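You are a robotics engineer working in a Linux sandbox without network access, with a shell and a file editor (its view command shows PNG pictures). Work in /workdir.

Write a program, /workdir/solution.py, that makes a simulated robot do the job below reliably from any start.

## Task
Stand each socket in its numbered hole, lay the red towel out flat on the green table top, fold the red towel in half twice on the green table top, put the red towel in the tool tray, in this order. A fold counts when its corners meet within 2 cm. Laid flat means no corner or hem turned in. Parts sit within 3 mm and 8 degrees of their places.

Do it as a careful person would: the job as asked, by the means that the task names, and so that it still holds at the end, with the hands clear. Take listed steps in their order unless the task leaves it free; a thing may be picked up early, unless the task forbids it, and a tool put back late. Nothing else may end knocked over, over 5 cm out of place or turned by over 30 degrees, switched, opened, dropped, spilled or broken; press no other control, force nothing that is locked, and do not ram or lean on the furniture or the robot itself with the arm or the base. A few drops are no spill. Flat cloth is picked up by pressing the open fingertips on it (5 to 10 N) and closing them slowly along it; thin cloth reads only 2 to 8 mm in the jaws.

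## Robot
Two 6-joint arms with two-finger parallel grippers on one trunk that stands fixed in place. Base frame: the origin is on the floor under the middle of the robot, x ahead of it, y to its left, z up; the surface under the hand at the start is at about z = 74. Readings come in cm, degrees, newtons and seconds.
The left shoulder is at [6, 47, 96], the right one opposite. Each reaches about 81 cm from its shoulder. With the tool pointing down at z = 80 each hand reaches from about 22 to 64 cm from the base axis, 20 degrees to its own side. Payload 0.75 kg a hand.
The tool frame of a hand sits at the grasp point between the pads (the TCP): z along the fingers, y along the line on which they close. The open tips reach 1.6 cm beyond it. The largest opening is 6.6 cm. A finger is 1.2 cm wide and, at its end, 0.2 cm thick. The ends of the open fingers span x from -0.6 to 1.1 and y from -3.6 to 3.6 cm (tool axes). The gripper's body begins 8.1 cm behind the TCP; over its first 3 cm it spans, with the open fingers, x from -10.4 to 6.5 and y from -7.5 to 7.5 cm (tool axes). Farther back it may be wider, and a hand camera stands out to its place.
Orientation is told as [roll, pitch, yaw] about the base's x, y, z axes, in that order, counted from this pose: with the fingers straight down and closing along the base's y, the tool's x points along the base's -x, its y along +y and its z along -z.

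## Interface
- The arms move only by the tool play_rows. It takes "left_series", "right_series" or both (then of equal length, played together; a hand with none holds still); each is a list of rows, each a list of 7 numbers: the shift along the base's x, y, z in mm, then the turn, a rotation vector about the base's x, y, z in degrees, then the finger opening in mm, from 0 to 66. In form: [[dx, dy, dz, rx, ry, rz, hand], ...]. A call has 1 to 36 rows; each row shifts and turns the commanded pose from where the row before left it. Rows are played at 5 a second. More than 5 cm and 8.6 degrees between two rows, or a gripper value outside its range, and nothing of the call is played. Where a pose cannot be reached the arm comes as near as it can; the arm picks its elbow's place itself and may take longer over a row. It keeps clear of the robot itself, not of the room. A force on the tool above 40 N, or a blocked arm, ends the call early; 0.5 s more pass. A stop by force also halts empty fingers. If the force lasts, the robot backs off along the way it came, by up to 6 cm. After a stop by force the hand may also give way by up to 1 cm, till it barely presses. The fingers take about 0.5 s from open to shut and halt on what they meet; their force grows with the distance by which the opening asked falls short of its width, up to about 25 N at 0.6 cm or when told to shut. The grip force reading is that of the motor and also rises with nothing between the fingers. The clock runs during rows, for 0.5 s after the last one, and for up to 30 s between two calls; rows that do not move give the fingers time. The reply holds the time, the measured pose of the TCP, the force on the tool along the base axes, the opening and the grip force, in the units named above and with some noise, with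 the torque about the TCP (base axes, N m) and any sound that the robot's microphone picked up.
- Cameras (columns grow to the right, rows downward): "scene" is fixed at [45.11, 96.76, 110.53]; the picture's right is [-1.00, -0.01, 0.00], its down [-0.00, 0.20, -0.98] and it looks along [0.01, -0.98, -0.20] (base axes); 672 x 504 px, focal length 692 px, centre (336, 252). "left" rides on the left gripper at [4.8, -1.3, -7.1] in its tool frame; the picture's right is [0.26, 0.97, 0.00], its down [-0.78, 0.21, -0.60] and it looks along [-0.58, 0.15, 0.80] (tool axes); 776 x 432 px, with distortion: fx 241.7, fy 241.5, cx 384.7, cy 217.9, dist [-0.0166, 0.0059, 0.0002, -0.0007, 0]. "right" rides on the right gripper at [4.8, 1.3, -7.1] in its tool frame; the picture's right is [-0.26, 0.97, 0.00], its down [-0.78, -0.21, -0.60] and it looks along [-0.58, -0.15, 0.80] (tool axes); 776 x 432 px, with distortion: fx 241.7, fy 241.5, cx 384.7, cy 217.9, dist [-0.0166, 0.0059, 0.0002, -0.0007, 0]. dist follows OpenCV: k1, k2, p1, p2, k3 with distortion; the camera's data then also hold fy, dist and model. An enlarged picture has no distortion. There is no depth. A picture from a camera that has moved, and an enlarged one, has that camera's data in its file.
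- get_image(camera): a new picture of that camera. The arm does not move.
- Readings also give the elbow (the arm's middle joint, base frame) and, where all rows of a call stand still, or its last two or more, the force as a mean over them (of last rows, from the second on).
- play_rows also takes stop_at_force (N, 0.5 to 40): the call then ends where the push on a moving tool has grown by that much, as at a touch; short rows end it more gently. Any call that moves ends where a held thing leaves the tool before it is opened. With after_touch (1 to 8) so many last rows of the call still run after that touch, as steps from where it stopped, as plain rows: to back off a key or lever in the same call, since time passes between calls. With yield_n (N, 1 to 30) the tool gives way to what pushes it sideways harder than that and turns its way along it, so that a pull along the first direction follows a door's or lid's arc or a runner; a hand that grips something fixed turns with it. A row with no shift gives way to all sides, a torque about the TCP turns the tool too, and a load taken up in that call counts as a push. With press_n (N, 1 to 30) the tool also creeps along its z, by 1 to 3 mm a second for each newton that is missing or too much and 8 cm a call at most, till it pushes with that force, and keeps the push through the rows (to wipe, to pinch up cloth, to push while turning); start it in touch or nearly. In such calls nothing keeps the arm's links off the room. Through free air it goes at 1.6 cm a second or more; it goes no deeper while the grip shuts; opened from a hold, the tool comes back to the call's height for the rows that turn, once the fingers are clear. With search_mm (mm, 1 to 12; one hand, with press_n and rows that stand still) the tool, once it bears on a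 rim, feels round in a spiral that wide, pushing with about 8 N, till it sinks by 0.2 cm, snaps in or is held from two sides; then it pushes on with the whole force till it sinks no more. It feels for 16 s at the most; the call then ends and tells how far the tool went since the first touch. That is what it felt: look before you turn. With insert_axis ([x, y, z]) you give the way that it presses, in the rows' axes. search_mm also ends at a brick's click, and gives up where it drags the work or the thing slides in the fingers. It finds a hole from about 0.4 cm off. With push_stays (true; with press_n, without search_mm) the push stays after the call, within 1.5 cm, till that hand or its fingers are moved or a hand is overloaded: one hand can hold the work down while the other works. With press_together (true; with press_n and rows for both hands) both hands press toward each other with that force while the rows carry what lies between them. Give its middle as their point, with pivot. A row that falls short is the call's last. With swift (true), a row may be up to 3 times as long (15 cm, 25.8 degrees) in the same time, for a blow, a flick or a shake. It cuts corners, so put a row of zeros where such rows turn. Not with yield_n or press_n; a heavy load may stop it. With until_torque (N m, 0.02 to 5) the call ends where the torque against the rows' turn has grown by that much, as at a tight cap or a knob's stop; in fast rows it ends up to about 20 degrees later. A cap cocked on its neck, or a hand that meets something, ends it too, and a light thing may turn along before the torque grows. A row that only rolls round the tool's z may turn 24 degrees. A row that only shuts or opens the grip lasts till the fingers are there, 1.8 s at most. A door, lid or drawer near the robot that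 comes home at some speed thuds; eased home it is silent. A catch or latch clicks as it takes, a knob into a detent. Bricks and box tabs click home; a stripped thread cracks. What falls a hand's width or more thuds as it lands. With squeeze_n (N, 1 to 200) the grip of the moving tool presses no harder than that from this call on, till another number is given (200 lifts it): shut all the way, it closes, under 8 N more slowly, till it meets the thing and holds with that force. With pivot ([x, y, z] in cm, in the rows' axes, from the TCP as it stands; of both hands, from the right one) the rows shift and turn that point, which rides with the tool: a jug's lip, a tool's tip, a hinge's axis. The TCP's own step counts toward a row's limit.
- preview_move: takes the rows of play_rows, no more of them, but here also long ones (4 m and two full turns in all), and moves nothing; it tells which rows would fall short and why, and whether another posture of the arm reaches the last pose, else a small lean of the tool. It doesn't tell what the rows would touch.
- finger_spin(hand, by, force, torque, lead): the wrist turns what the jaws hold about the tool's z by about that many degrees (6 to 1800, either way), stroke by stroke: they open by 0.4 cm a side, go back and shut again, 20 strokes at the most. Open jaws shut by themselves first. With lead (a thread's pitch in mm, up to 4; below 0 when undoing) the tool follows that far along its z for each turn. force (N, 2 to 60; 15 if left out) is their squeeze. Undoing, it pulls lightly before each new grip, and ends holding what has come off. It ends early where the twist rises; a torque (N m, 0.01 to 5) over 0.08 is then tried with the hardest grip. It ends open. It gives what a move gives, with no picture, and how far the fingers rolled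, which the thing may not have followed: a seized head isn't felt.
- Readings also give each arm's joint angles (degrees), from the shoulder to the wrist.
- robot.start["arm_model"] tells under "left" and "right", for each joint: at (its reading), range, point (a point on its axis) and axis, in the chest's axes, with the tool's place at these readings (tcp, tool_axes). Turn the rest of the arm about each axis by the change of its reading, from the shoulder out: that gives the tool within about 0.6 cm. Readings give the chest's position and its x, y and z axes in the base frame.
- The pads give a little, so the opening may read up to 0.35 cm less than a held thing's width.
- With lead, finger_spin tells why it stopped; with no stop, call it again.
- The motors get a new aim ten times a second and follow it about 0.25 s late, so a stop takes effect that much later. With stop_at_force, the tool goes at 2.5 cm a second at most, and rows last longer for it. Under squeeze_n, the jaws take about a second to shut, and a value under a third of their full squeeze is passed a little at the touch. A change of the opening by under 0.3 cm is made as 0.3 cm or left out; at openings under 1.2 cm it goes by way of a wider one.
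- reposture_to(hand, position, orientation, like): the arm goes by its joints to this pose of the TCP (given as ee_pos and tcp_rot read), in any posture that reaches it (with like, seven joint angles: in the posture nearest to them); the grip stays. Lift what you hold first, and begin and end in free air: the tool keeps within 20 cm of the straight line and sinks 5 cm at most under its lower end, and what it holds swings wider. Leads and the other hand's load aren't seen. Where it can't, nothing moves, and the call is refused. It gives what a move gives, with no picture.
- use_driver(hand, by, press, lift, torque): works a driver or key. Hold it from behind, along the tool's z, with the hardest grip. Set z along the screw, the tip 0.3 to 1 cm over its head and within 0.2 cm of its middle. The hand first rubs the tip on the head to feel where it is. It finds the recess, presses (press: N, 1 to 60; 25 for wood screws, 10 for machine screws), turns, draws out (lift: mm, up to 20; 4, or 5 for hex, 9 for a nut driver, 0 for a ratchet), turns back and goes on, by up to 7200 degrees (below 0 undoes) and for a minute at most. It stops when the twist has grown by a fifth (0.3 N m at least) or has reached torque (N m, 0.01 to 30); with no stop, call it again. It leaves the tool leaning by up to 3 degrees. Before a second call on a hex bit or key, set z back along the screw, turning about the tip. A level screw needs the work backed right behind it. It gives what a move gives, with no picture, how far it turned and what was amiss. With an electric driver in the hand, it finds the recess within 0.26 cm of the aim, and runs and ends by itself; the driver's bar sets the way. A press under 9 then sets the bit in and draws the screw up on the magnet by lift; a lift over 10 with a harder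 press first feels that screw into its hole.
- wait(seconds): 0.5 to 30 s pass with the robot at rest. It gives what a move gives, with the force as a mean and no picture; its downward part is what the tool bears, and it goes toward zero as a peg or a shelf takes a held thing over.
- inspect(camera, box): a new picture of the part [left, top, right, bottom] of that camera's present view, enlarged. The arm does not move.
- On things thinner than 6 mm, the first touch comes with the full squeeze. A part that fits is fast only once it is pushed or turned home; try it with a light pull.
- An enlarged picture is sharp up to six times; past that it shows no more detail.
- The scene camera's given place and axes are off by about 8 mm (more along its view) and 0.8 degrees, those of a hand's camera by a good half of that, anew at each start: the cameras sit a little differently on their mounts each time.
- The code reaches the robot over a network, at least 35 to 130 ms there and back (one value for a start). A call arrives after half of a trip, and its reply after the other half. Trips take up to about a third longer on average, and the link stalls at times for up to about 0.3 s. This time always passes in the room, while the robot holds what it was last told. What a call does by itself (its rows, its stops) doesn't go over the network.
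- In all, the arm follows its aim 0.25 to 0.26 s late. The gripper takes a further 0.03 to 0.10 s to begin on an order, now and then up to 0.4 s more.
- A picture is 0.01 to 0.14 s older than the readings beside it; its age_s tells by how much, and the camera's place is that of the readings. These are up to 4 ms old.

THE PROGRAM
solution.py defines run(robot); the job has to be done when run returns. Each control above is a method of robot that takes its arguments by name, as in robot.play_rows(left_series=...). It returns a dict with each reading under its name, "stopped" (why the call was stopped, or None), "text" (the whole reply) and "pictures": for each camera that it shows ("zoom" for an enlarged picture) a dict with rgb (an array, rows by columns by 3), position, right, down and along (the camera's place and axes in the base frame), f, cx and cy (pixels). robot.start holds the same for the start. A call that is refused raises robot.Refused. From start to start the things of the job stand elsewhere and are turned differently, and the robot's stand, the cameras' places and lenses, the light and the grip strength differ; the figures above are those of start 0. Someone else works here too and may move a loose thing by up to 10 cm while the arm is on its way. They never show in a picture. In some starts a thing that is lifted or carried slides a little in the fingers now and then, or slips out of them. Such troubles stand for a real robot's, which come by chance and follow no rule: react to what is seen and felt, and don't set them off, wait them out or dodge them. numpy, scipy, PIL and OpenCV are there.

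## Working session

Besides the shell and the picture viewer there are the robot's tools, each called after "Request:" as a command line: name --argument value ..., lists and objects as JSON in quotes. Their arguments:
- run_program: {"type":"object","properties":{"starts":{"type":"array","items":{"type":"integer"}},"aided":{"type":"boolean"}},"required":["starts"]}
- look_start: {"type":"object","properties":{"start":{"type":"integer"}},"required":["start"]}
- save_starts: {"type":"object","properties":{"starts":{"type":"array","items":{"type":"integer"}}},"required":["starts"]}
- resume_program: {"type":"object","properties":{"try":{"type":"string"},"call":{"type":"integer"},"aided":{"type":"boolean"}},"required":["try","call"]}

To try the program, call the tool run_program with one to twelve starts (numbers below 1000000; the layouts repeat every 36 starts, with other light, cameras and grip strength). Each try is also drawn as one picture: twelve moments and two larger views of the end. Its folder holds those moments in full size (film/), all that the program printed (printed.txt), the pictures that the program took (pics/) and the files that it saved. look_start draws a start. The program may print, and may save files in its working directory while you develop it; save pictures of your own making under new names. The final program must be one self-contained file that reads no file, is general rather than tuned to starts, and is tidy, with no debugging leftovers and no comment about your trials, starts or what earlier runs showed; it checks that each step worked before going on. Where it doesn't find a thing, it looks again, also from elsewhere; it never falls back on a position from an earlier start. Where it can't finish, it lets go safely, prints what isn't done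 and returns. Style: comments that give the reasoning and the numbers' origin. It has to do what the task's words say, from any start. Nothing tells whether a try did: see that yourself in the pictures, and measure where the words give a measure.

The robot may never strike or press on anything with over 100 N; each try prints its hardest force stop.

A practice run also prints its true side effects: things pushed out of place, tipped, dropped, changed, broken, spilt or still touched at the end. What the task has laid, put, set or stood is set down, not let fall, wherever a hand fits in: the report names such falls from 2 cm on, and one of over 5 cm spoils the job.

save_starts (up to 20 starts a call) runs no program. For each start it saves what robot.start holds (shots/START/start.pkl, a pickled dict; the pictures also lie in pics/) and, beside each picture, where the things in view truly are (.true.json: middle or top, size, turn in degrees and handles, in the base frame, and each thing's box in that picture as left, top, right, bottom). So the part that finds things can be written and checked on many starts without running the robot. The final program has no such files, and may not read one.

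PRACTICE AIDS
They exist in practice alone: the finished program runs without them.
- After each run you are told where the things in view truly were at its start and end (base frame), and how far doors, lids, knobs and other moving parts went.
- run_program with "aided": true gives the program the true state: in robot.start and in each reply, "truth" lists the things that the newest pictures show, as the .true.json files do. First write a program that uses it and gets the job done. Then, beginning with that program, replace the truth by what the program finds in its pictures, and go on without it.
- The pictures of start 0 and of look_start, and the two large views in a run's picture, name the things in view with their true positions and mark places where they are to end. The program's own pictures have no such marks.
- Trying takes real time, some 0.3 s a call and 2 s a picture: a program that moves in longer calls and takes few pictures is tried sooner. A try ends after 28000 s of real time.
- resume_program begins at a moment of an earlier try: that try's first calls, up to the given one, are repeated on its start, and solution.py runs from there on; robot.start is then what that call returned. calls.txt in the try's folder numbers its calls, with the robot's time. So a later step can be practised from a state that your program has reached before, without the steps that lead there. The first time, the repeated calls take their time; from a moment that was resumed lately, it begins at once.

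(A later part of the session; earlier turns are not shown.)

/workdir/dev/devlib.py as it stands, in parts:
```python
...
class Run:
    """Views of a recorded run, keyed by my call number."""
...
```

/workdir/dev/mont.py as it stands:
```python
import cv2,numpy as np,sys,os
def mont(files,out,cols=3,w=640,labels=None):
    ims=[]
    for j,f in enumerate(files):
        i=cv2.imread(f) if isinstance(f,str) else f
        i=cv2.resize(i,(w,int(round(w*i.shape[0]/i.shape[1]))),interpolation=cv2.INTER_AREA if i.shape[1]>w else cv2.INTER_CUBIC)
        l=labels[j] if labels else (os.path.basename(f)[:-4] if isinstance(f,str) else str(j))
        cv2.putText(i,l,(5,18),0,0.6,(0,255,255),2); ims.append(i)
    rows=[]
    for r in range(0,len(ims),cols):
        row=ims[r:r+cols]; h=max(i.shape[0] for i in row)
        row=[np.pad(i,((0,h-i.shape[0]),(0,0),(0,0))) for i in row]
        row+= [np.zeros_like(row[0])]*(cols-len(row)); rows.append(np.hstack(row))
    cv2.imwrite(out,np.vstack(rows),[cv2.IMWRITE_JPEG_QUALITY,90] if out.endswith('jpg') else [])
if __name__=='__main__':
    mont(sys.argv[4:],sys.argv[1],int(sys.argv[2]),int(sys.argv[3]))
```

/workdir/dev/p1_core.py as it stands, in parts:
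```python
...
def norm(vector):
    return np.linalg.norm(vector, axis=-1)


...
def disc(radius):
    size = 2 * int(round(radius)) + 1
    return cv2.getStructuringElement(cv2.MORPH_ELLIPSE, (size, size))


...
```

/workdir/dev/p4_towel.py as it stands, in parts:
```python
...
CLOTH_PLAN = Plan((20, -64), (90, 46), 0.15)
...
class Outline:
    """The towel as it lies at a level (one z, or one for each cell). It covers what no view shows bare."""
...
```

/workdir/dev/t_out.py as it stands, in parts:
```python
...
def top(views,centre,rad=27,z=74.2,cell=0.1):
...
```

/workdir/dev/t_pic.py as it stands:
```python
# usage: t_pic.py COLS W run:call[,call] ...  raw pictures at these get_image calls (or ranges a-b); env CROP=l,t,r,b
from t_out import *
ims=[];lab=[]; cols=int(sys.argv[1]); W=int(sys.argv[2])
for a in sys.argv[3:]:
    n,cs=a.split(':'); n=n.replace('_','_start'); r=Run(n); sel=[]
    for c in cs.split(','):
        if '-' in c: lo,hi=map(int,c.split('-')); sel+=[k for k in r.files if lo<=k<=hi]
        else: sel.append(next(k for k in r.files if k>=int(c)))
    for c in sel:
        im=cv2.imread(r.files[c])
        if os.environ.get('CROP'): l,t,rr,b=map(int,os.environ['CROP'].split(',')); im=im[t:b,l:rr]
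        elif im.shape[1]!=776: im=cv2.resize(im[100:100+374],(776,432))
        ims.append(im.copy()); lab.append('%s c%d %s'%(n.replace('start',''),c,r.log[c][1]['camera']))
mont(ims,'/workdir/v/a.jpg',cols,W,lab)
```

```bash
cd /workdir/dev; cat > t_tray.py <<'P'
import sys
from t_out import *
ims=[];lab=[]
for s,c in ((200,402),(203,479),(206,453),(215,503),(218,313),(224,353),(227,533),(230,390),(233,391)):
    r=Run('063_start%d'%s); ks=[k for k in r.files if k<=c][-1:]
    for k in ks:
        im=cv2.imread(r.files[k]); hs=cv2.cvtColor(im,cv2.COLOR_BGR2HSV); m=((hs[...,0]<8)|(hs[...,0]>170))&(hs[...,1]>110)
        m=cv2.morphologyEx(np.uint8(m),cv2.MORPH_OPEN,np.ones((5,5)))
        ys,xs=np.nonzero(m); cx,cy=int(np.median(xs)),int(np.median(ys))
        p=cv2.copyMakeBorder(im,200,200,200,200,cv2.BORDER_CONSTANT)[cy+200-140:cy+200+140,cx+200-140:cx+200+140]
        ims.append(cv2.resize(cv2.convertScaleAbs(p,alpha=1.3),(560,560),interpolation=cv2.INTER_CUBIC)); lab.append('%d c%d'%(s,k))
mont(ims,'/workdir/v/a.jpg',3,520,lab)
P
python3 t_tray.py; cd ../runs; for s in 165 169 170 171 174 176; do grep -E "MEET|STOWED|TAKEN| down | left " 061_start$s/notes.txt | tail -7 | sed -E 's/ w[0-9]+\]/]/' | cut -c1-150; echo; done
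```

```text
[c407 t667] left 77.20 [[36.7, -35.4, 76.5], [37.3, -35.1, 75.9], [36.8, -35.2, 75.6], [37.2, -35.5, 75.2]] 0.25
[c413 t675] MEET fold2 a [-0.6 -0.3] [ 0.4 -0.3] b [-0.5  0.1] [0.5 0.1] max 0.67 z [76.5 75.9 75.6 75.2]
[c418 t686] TAKEN [0.05 0.9 ] 76.95 0.38 33.10
[c421 t691] STOWED [ 42.8  -52.11  76.17] 0.38 13.54 [43.3, -46.6, 75.1]
[c421 t691] down 78.60 [[36.5, -52.3, 78.6], [37.3, -53.9, 78.0], [36.8, -53.8, 77.7], [38.9, -54.6, 75.2]] 0.24
[c423 t694] left 76.70 [[36.5, -54.9, 74.9], [37.0, -55.2, 74.7], [36.6, -55.2, 74.5], [37.6, -55.3, 74.5]] 0.26
[c430 t703] MEET stow a [-0.5  0.3] [ 1.  -0.1] b [-1.1  0.4] [0.4 0. ] max 1.17 z [74.9 74.7 74.5 74.5]

[c448 t735] left 78.20 [[32.3, -35.9, 77.1], [32.7, -36.2, 76.7], [32.4, -36.0, 76.6], [32.5, -36.3, 76.4]] 0.26
[c454 t743] MEET fold2 a [-0.4  0.3] [ 0.1 -0.3] b [-0.2  0.4] [ 0.3 -0.2] max 0.50 z [77.1 76.7 76.6 76.4]
[c459 t754] TAKEN [0.16 0.59] 76.63 0.40 31.80
[c462 t759] STOWED [ 38.27 -54.34  76.21] 0.38 6.34 [38.6, -48.4, 75.1]
[c462 t759] down 78.40 [[31.9, -53.9, 78.4], [32.4, -54.5, 78.1], [31.9, -54.7, 77.7], [31.7, -54.7, 77.2]] 0.24
[c464 t764] left 76.10 [[31.3, -56.3, 75.3], [31.7, -56.7, 75.1], [31.4, -56.5, 75.0], [31.4, -56.7, 74.8]] 0.26
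[c471 t773] MEET stow a [-0.4  0.4] [ 0.  -0.2] b [-0.1  0.4] [ 0.3 -0.2] max 0.57 z [75.3 75.1 75.  74.8]

[c436 t697] left 78.00 [[33.3, -35.2, 78.0], [33.8, -35.7, 77.4], [33.6, -35.9, 77.1], [33.7, -35.9, 76.1]] 0.23
[c442 t704] MEET stow a [-0.5  0.5] [0.1 0. ] b [-0.4  0.7] [0.2 0.2] max 0.81 z [78.  77.4 77.1 76.1]
[c447 t715] TAKEN [0.06 0.15] 76.68 0.38 32.70
[c450 t721] STOWED [ 40.61 -53.59  76.03] 0.38 6.03 [40.0, -47.7, 75.1]
[c450 t721] down 78.20 [[33.6, -54.7, 77.6], [34.3, -54.9, 78.2], [33.8, -55.7, 77.5], [34.0, -56.6, 76.3]] 0.24
[c452 t724] left 76.50 [[32.7, -55.2, 75.1], [32.9, -56.8, 75.2], [32.8, -56.9, 75.1], [32.9, -57.0, 74.5]] 0.26
[c459 t733] MEET stow a [-0.2  1.6] [ 0.1 -0.1] b [-0.2  1.8] [0.1 0.1] max 1.81 z [75.1 75.2 75.1 74.5]

[c401 t628] left 79.00 [[30.3, -35.4, 75.6], [30.3, -35.2, 75.5], [30.5, -35.7, 77.2], [31.0, -35.5, 76.8]] 0.25
[c407 t635] MEET fold2 a [ 0.  -0.2] [0.5 0.2] b [-0.7  0.1] [-0.2  0.5] max 0.76 z [75.6 75.5 77.2 76.8]
[c412 t646] TAKEN [ 0.1  -1.12] 76.68 0.39 33.30
[c415 t651] STOWED [ 38.18 -53.55  75.61] 0.40 9.79 [38.8, -47.7, 75.1]
[c415 t651] down 77.10 [[31.8, -54.7, 76.7], [31.9, -55.0, 75.2], [31.8, -54.2, 76.9], [32.4, -54.2, 76.8]] 0.25
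[c417 t655] left 76.10 [[31.5, -55.4, 74.6], [31.6, -55.0, 74.5], [31.7, -54.9, 75.1], [32.1, -55.1, 74.8]] 0.26
[c424 t664] MEET stow a [-0.1 -0.4] [ 0.4 -0.2] b [-0.6 -0.3] [-0.1 -0.1] max 0.67 z [74.6 74.5 75.1 74.8]

[c293 t452] left 77.90 [[32.9, -34.2, 77.9], [33.1, -35.0, 77.2], [33.3, -35.4, 76.7], [33.5, -35.4, 75.9]] 0.25
[c299 t459] MEET fold2 a [-0.2  0.8] [0.2 0. ] b [-0.6  1.2] [-0.2  0.4] max 1.34 z [77.9 77.2 76.7 75.9]
[c304 t470] TAKEN [-0.18 -0.4 ] 76.46 0.37 32.80
[c307 t475] STOWED [ 40.42 -53.71  76.12] 0.41 6.82 [40.5, -48.0, 75.1]
[c307 t475] down 77.70 [[34.4, -54.3, 77.7], [34.2, -55.2, 77.2], [34.4, -55.4, 77.2], [34.5, -55.9, 76.4]] 0.24
[c309 t479] left 76.00 [[33.7, -55.4, 75.3], [33.6, -55.9, 74.9], [33.9, -56.3, 74.8], [34.1, -56.3, 74.5]] 0.26
[c316 t488] MEET stow a [0.1 0.5] [0.2 0. ] b [-0.4  0.9] [-0.3  0.4] max 0.98 z [75.3 74.9 74.8 74.5]

[c300 t462] left 77.40 [[33.6, -34.2, 76.8], [33.9, -34.2, 76.6], [33.8, -34.2, 76.5], [33.3, -33.8, 76.3]] 0.25
[c306 t469] MEET fold2 a [-0.3  0. ] [-0.5  0.4] b [ 0.3 -0.4] [0.1 0. ] max 0.72 z [76.8 76.6 76.5 76.3]
[c311 t480] TAKEN [0.15 0.12] 76.70 0.43 21.20
[c314 t486] STOWED [ 40.7  -51.61  75.73] 0.41 13.04 [40.5, -46.0, 75.1]
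[c314 t486] down 77.30 [[33.5, -53.2, 77.3], [33.7, -53.3, 77.2], [33.6, -53.3, 77.0], [33.4, -53.6, 75.6]] 0.25
[c316 t490] left 76.10 [[33.2, -54.0, 74.9], [33.5, -54.2, 74.9], [33.4, -54.2, 74.7], [33.2, -53.8, 74.5]] 0.26
[c323 t499] MEET stow a [-0.3  0.2] [-0.2  0.4] b [ 0.  -0.2] [0.1 0. ] max 0.50 z [74.9 74.9 74.7 74.5]
```

View /workdir/v/a.jpg

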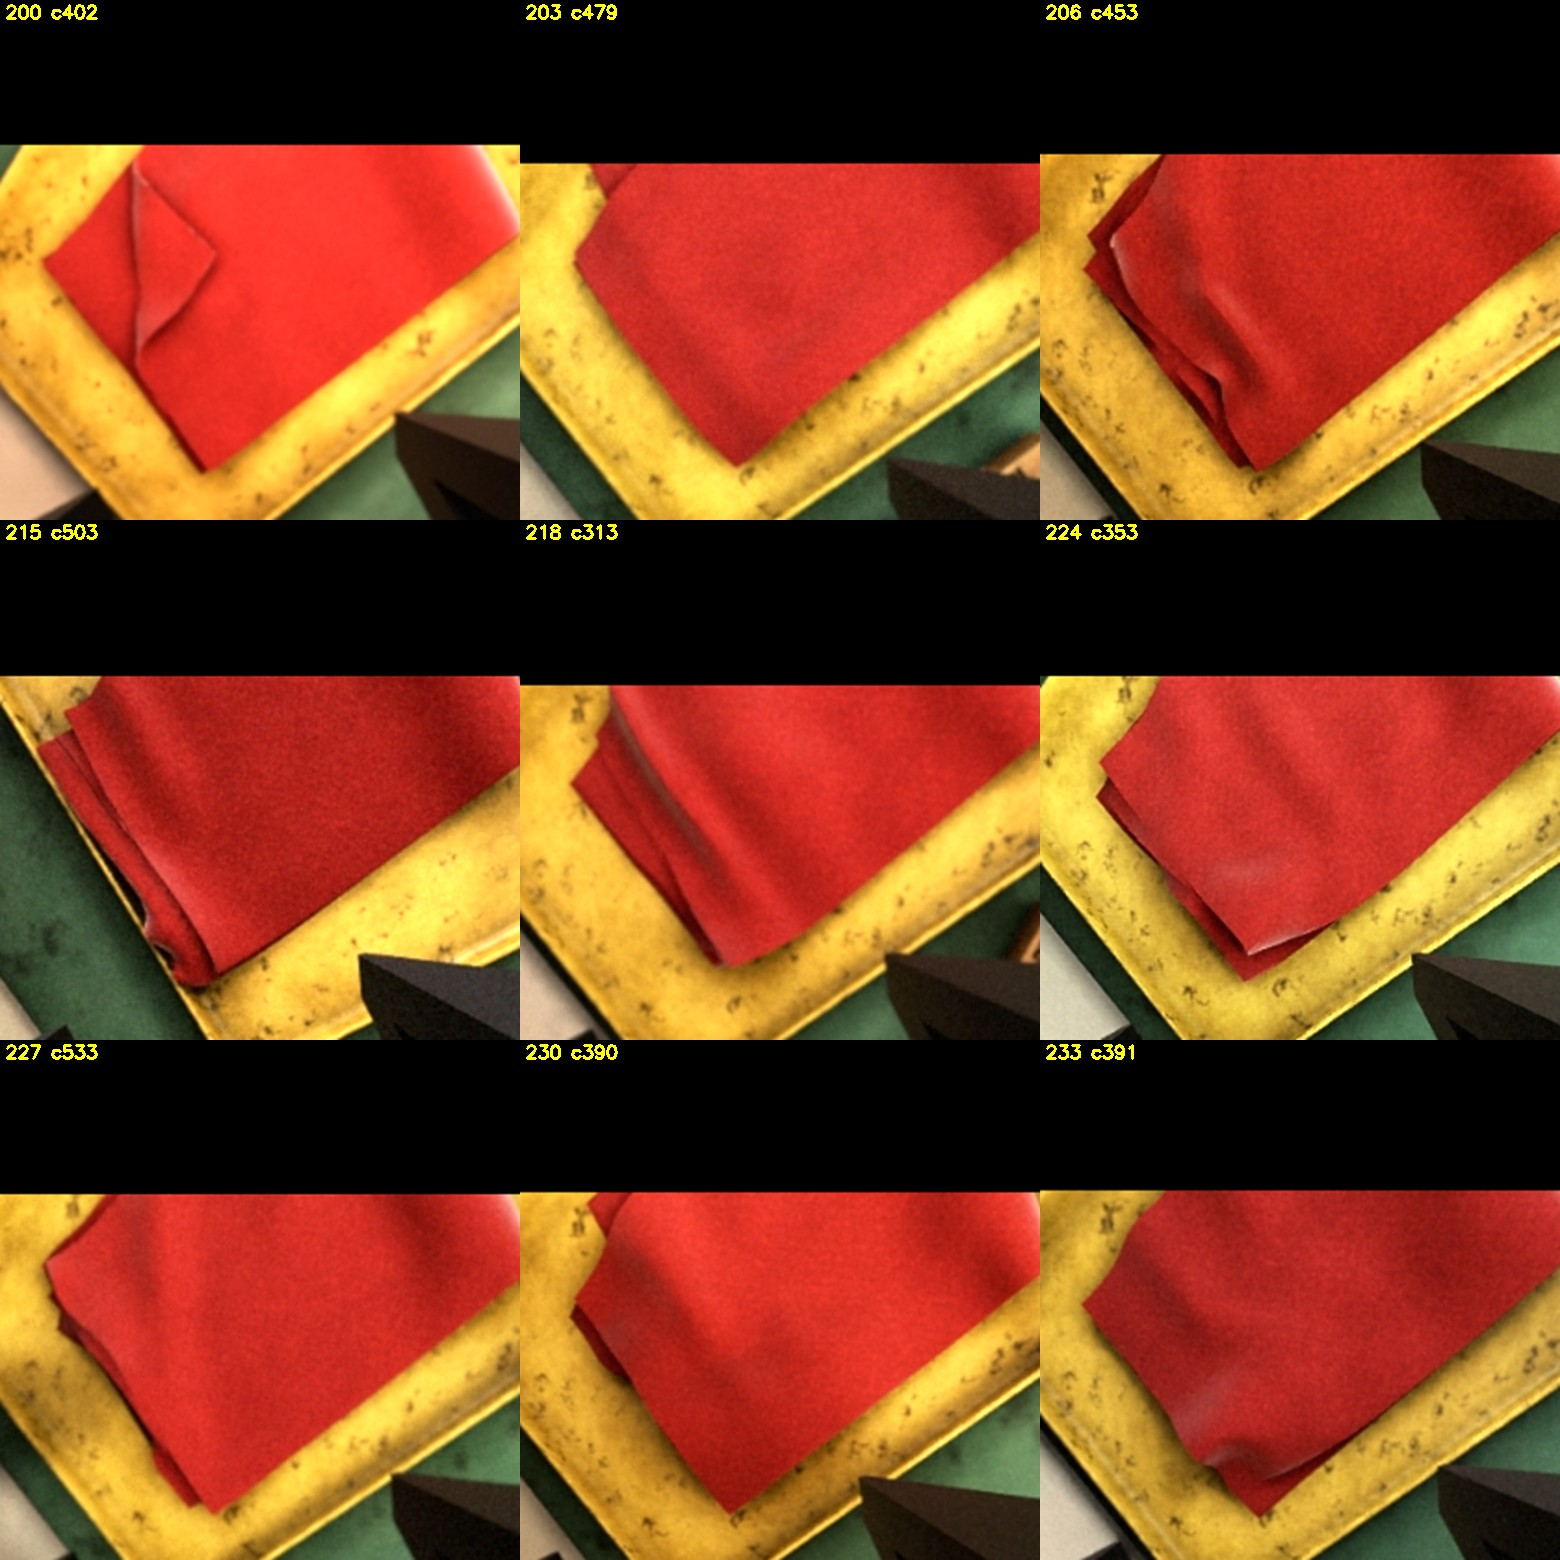

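```bash
cd /workdir/dev; for s in 200 203 206 212 215 218 224 227 230 233; do echo $s over $(grep -c OVERTURN ../runs/063_start$s/notes.txt) spreads $(grep -c " spread " ../runs/063_start$s/notes.txt); done | tr '\n' ';'; echo; python3 t_pic.py 4 500 063_200:388,391 063_203:464,468 063_206:439,442 063_218:299,302 063_224:338,342 063_227:519,522 063_230:375,379 063_233:377,380; sed -n '/c393 /,+0p' ../runs/063_start200/calls.txt | head -3
```

```text
200 over 1 spreads 6;203 over 0 spreads 7;206 over 1 spreads 7;212 over 0 spreads 1;215 over 0 spreads 4;218 over 0 spreads 3;224 over 0 spreads 4;227 over 1 spreads 10;230 over 0 spreads 10;233 over 0 spreads 3;
```

View /workdir/v/a.jpg

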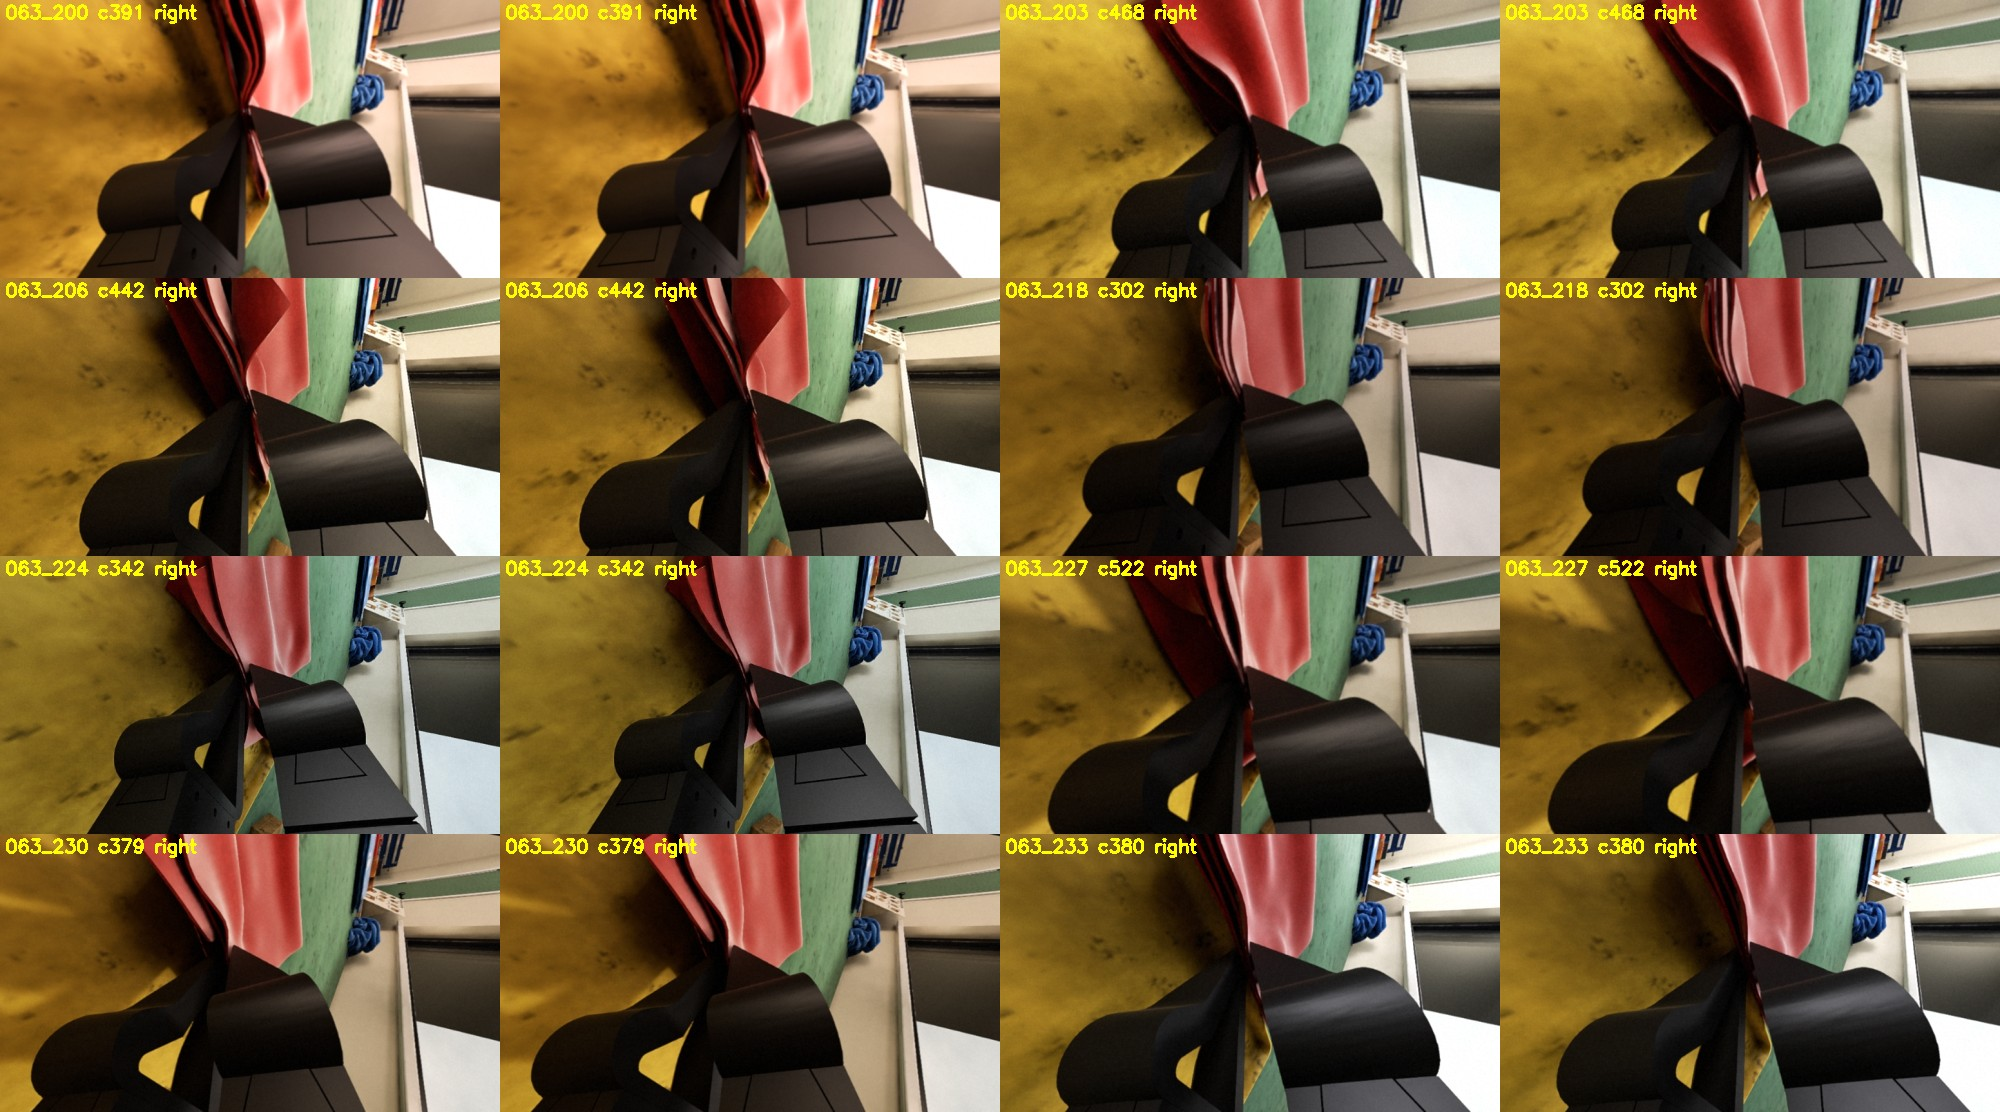

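```bash
cd /workdir/dev; cat t_out.py | head -40; grep -n "def tray_views" -A16 p3_sockets.py; grep -n "class Run" -A32 devlib.py | grep -n "def "
```

```text
from devlib import *
from p4_towel import *
from mont import mont
import sys
def outlines(r):
    cs=sorted(r.V); res=[]
    for (c,tag) in sorted(r.state):
        if tag=='outline':
            k=pickle.loads(r.state[(c,tag)])
            n=k[1] if isinstance(k[1],int) else (3 if not res else 4)
            res.append((c,[r.V[x] for x in cs if x<=c][-n:]))
    return res
def top(views,centre,rad=27,z=74.2,cell=0.1):
    plan=Plan.around(centre,rad,cell); acc=0; W=0
    for v in views:
        cam=v.pose()[0]
        w=v.from_above(plan,z,np.float32(unhidden(v)))*np.exp(-(norm(plan.points-cam[:2])/(cam[2]-z))**2*6)+1e-30
        w=w.astype(np.float64)**4
        acc=acc+v.from_above(plan,z).astype(float)*v.arm.balance*w[...,None]; W=W+w
    im=np.clip(acc/W[...,None],0,255).astype(np.uint8)[::-1,::-1,::-1].copy()
    n=im.shape[0]
    def px(p):
        q=(np.asarray(p)[...,:2]-plan.low)/plan.cell; return (n-1-q[...,::-1]).round().astype(np.int32)
    return im,px
if __name__=='__main__':
    ims=[];lab=[]
    names=sorted(os.path.basename(p) for a in sys.argv[2:] for p in glob.glob('/workdir/runs/'+a))
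    cols=int(sys.argv[1])
    for n in names:
        r=Run(n); row=0
        for c,views in outlines(r)[:cols]:
            o=Outline(views); im,px=top(views,o.middle)
            cv2.polylines(im,[px(o.line)],True,(255,255,255),1)
            t=r.truth[c].get('red towel')
            if t:
                for i,p in enumerate(t['own_corners']): cv2.putText(im,str(i),tuple(int(a) for a in px(p)+[-7,7]),0,0.8,(255,255,0),2)
            ims.append(im); lab.append('%s c%d a%d'%(n.replace('start',''),c,o.area)); row+=1
        while row%cols: ims.append(np.zeros((540,540,3),np.uint8)); lab.append(''); row+=1
    mont(ims,'/workdir/v/a.jpg',cols,min(400,1600//cols),lab)
51:def tray_views(rig, tray):
52-    """Three views of where the tray was last seen, or else of the table's right end."""
53-    middle = np.array([42, rig.wall + 17]) if tray is None else tray[:2]
54-    rig.jaws({rig.right: [FULL_OPEN]})
55-    return look_from(rig, [(at_height(middle + shift, 93), tilt, roll)
56-                           for shift, tilt, roll in (((6, 2), -25, 0), ((-2, 4), -15, -25), ((9, -3), -20, 20))])
57-
58-
59-# ---------------------------------------------------------------------------- the sockets
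60-
61-TILTS = np.array([15, 20, 25, 30, 35, 40]) * DEG     # beyond 40 the camera comes down on the sockets
62-HEADINGS = np.arange(-90, 91, 10) * DEG
63-# The fingers cross a socket's axis 0.6 below its top and end 0.8 beyond it. That leaves them
64-# half a cm over the block when the socket is home.
65-GRIP_HEIGHT = SOCKET_HEIGHT - 0.6
66-JAW_PLAY = 2.6              # the jaws come down this much wider than a socket
67-CARRY_HEIGHT = 81.2         # of a carried socket's foot: the arm may sag by 1.8, and sockets reach to 78.8
3:15-    def __init__(s,name,core=None):
21:33-    def get(s,tag,upto=1e9):
24:36-    def errors(s,upto=1e9):
```

```bash
cd /workdir/dev; cat > t_tray2.py <<'P'
from t_out import *
from multiprocessing import Pool
def one(a):
    n,c=a; r=Run(n); cs=[k for k in sorted(r.V) if k<=c][-3:]; views=[r.V[k] for k in cs]
    o=Outline(views); corner=o.corners[1,0]
    d=norm(CLOTH_PLAN.points-corner); ins=cv2.erode(o.mask,disc(4))>0
    f=[o.ripple[(d<R)&ins].max() for R in (4,7)]+[o.ripple[(d<R)&ins].mean() for R in (4,7)]
    im,px=top(views,corner+[3,3],rad=8,z=75,cell=0.04)
    return n,o.dent,o.depths,o.widths,f,im
jobs=[('063_start%d'%s,c) for s,c in ((212,315),(233,391),(200,402),(203,479),(206,453),(215,503),(218,313),(224,353),(227,533),(230,390))]+[('061_start%d'%s,c) for s,c in ((165,430),(169,471),(170,459),(171,424),(174,316),(176,323))]
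with Pool(8) as p: res=p.map(one,jobs)
for n,d,a,b,f,im in res: print(n,'%.2f'%d,a.round(1),b.round(1),np.round(f,3))
mont([x[-1] for x in res],'/workdir/v/a.jpg',6,320,[x[0] for x in res])
P
time python3 t_tray2.py
```

```text
multiprocessing.pool.RemoteTraceback: 
"""
Traceback (most recent call last):
  File "/workdir/dev/t_tray2.py", line 7, in one
    f=[o.ripple[(d<R)&ins].max() for R in (4,7)]+[o.ripple[(d<R)&ins].mean() for R in (4,7)]
       ~~~~~~~~~~~~~~~~~~~~~~~^^
ValueError: zero-size array to reduction operation maximum which has no identity
"""

The above exception was the direct cause of the following exception:

Traceback (most recent call last):
  File "/workdir/dev/t_tray2.py", line 11, in <module>
    with Pool(8) as p: res=p.map(one,jobs)
                           ~~~~~^^^^^^^^^^
ValueError: zero-size array to reduction operation maximum which has no identity

real	0m27.213s
user	0m43.670s
sys	0m5.148s
```

View /workdir/v/a.jpg

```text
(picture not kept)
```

```bash
cd /workdir/dev; sed -i 's/f=\[o.ripple\[(d<R)&ins\].max() for R in (4,7)\]+\[o.ripple\[(d<R)&ins\].mean() for R in (4,7)\]/f=[o.ripple[(d<R)\&ins].max(initial=0) for R in (5,7)]+[o.ripple[(d<R)\&ins].mean() for R in (5,7)]/; s/Pool(8)/Pool(16)/' t_tray2.py; time OMP_NUM_THREADS=1 OPENBLAS_NUM_THREADS=1 python3 t_tray2.py 2>&1 | tail -20
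```

```text
063_start212 0.76 [15.1 14.8] [20.4 20.4] [0.082 0.086 0.052 0.046]
063_start233 0.53 [15.1 14.6] [19.9 20.4] [0.029 0.035 0.019 0.022]
063_start200 0.38 [14.8 14.5] [20.2 19.7] [0.062 0.083 0.034 0.049]
063_start203 2.90 [13.9 17.1] [21.3 20.3] [0.063 0.063 0.024 0.026]
063_start206 1.08 [14.5 15.7] [20.6 20.1] [0.156 0.156 0.102 0.071]
063_start215 0.63 [14.8 14.8] [20. 21.] [0.09  0.09  0.075 0.066]
063_start218 1.24 [14.9 14.6] [20.9 19.8] [0.085 0.085 0.057 0.059]
063_start224 0.66 [15.2 14.1] [19.8 20.2] [0.077 0.077 0.03  0.025]
063_start227 1.11 [14.6 15.6] [19.3 20.1] [0.081 0.081 0.044 0.039]
063_start230 3.67 [14.4 17.6] [21.9 19.7] [0.081 0.148 0.051 0.057]
061_start165 0.48 [15.  14.5] [20.1 20.3] [0.022 0.022 0.018 0.017]
061_start169 0.39 [15.  14.7] [19.9 20. ] [0.022 0.022 0.013 0.012]
061_start170 0.39 [14.9 14.7] [19.9 19.9] [0.095 0.095 0.063 0.061]
061_start171 0.35 [14.9 14.9] [20.5 20.1] [0.023 0.023 0.017 0.016]
061_start174 0.27 [15.1 14.7] [19.8 20.2] [0.031 0.031 0.016 0.015]
061_start176 0.24 [15.  14.9] [20.4 20.3] [0.013 0.014 0.009 0.009]
real	0m25.465s
user	0m42.443s
sys	0m5.232s
```

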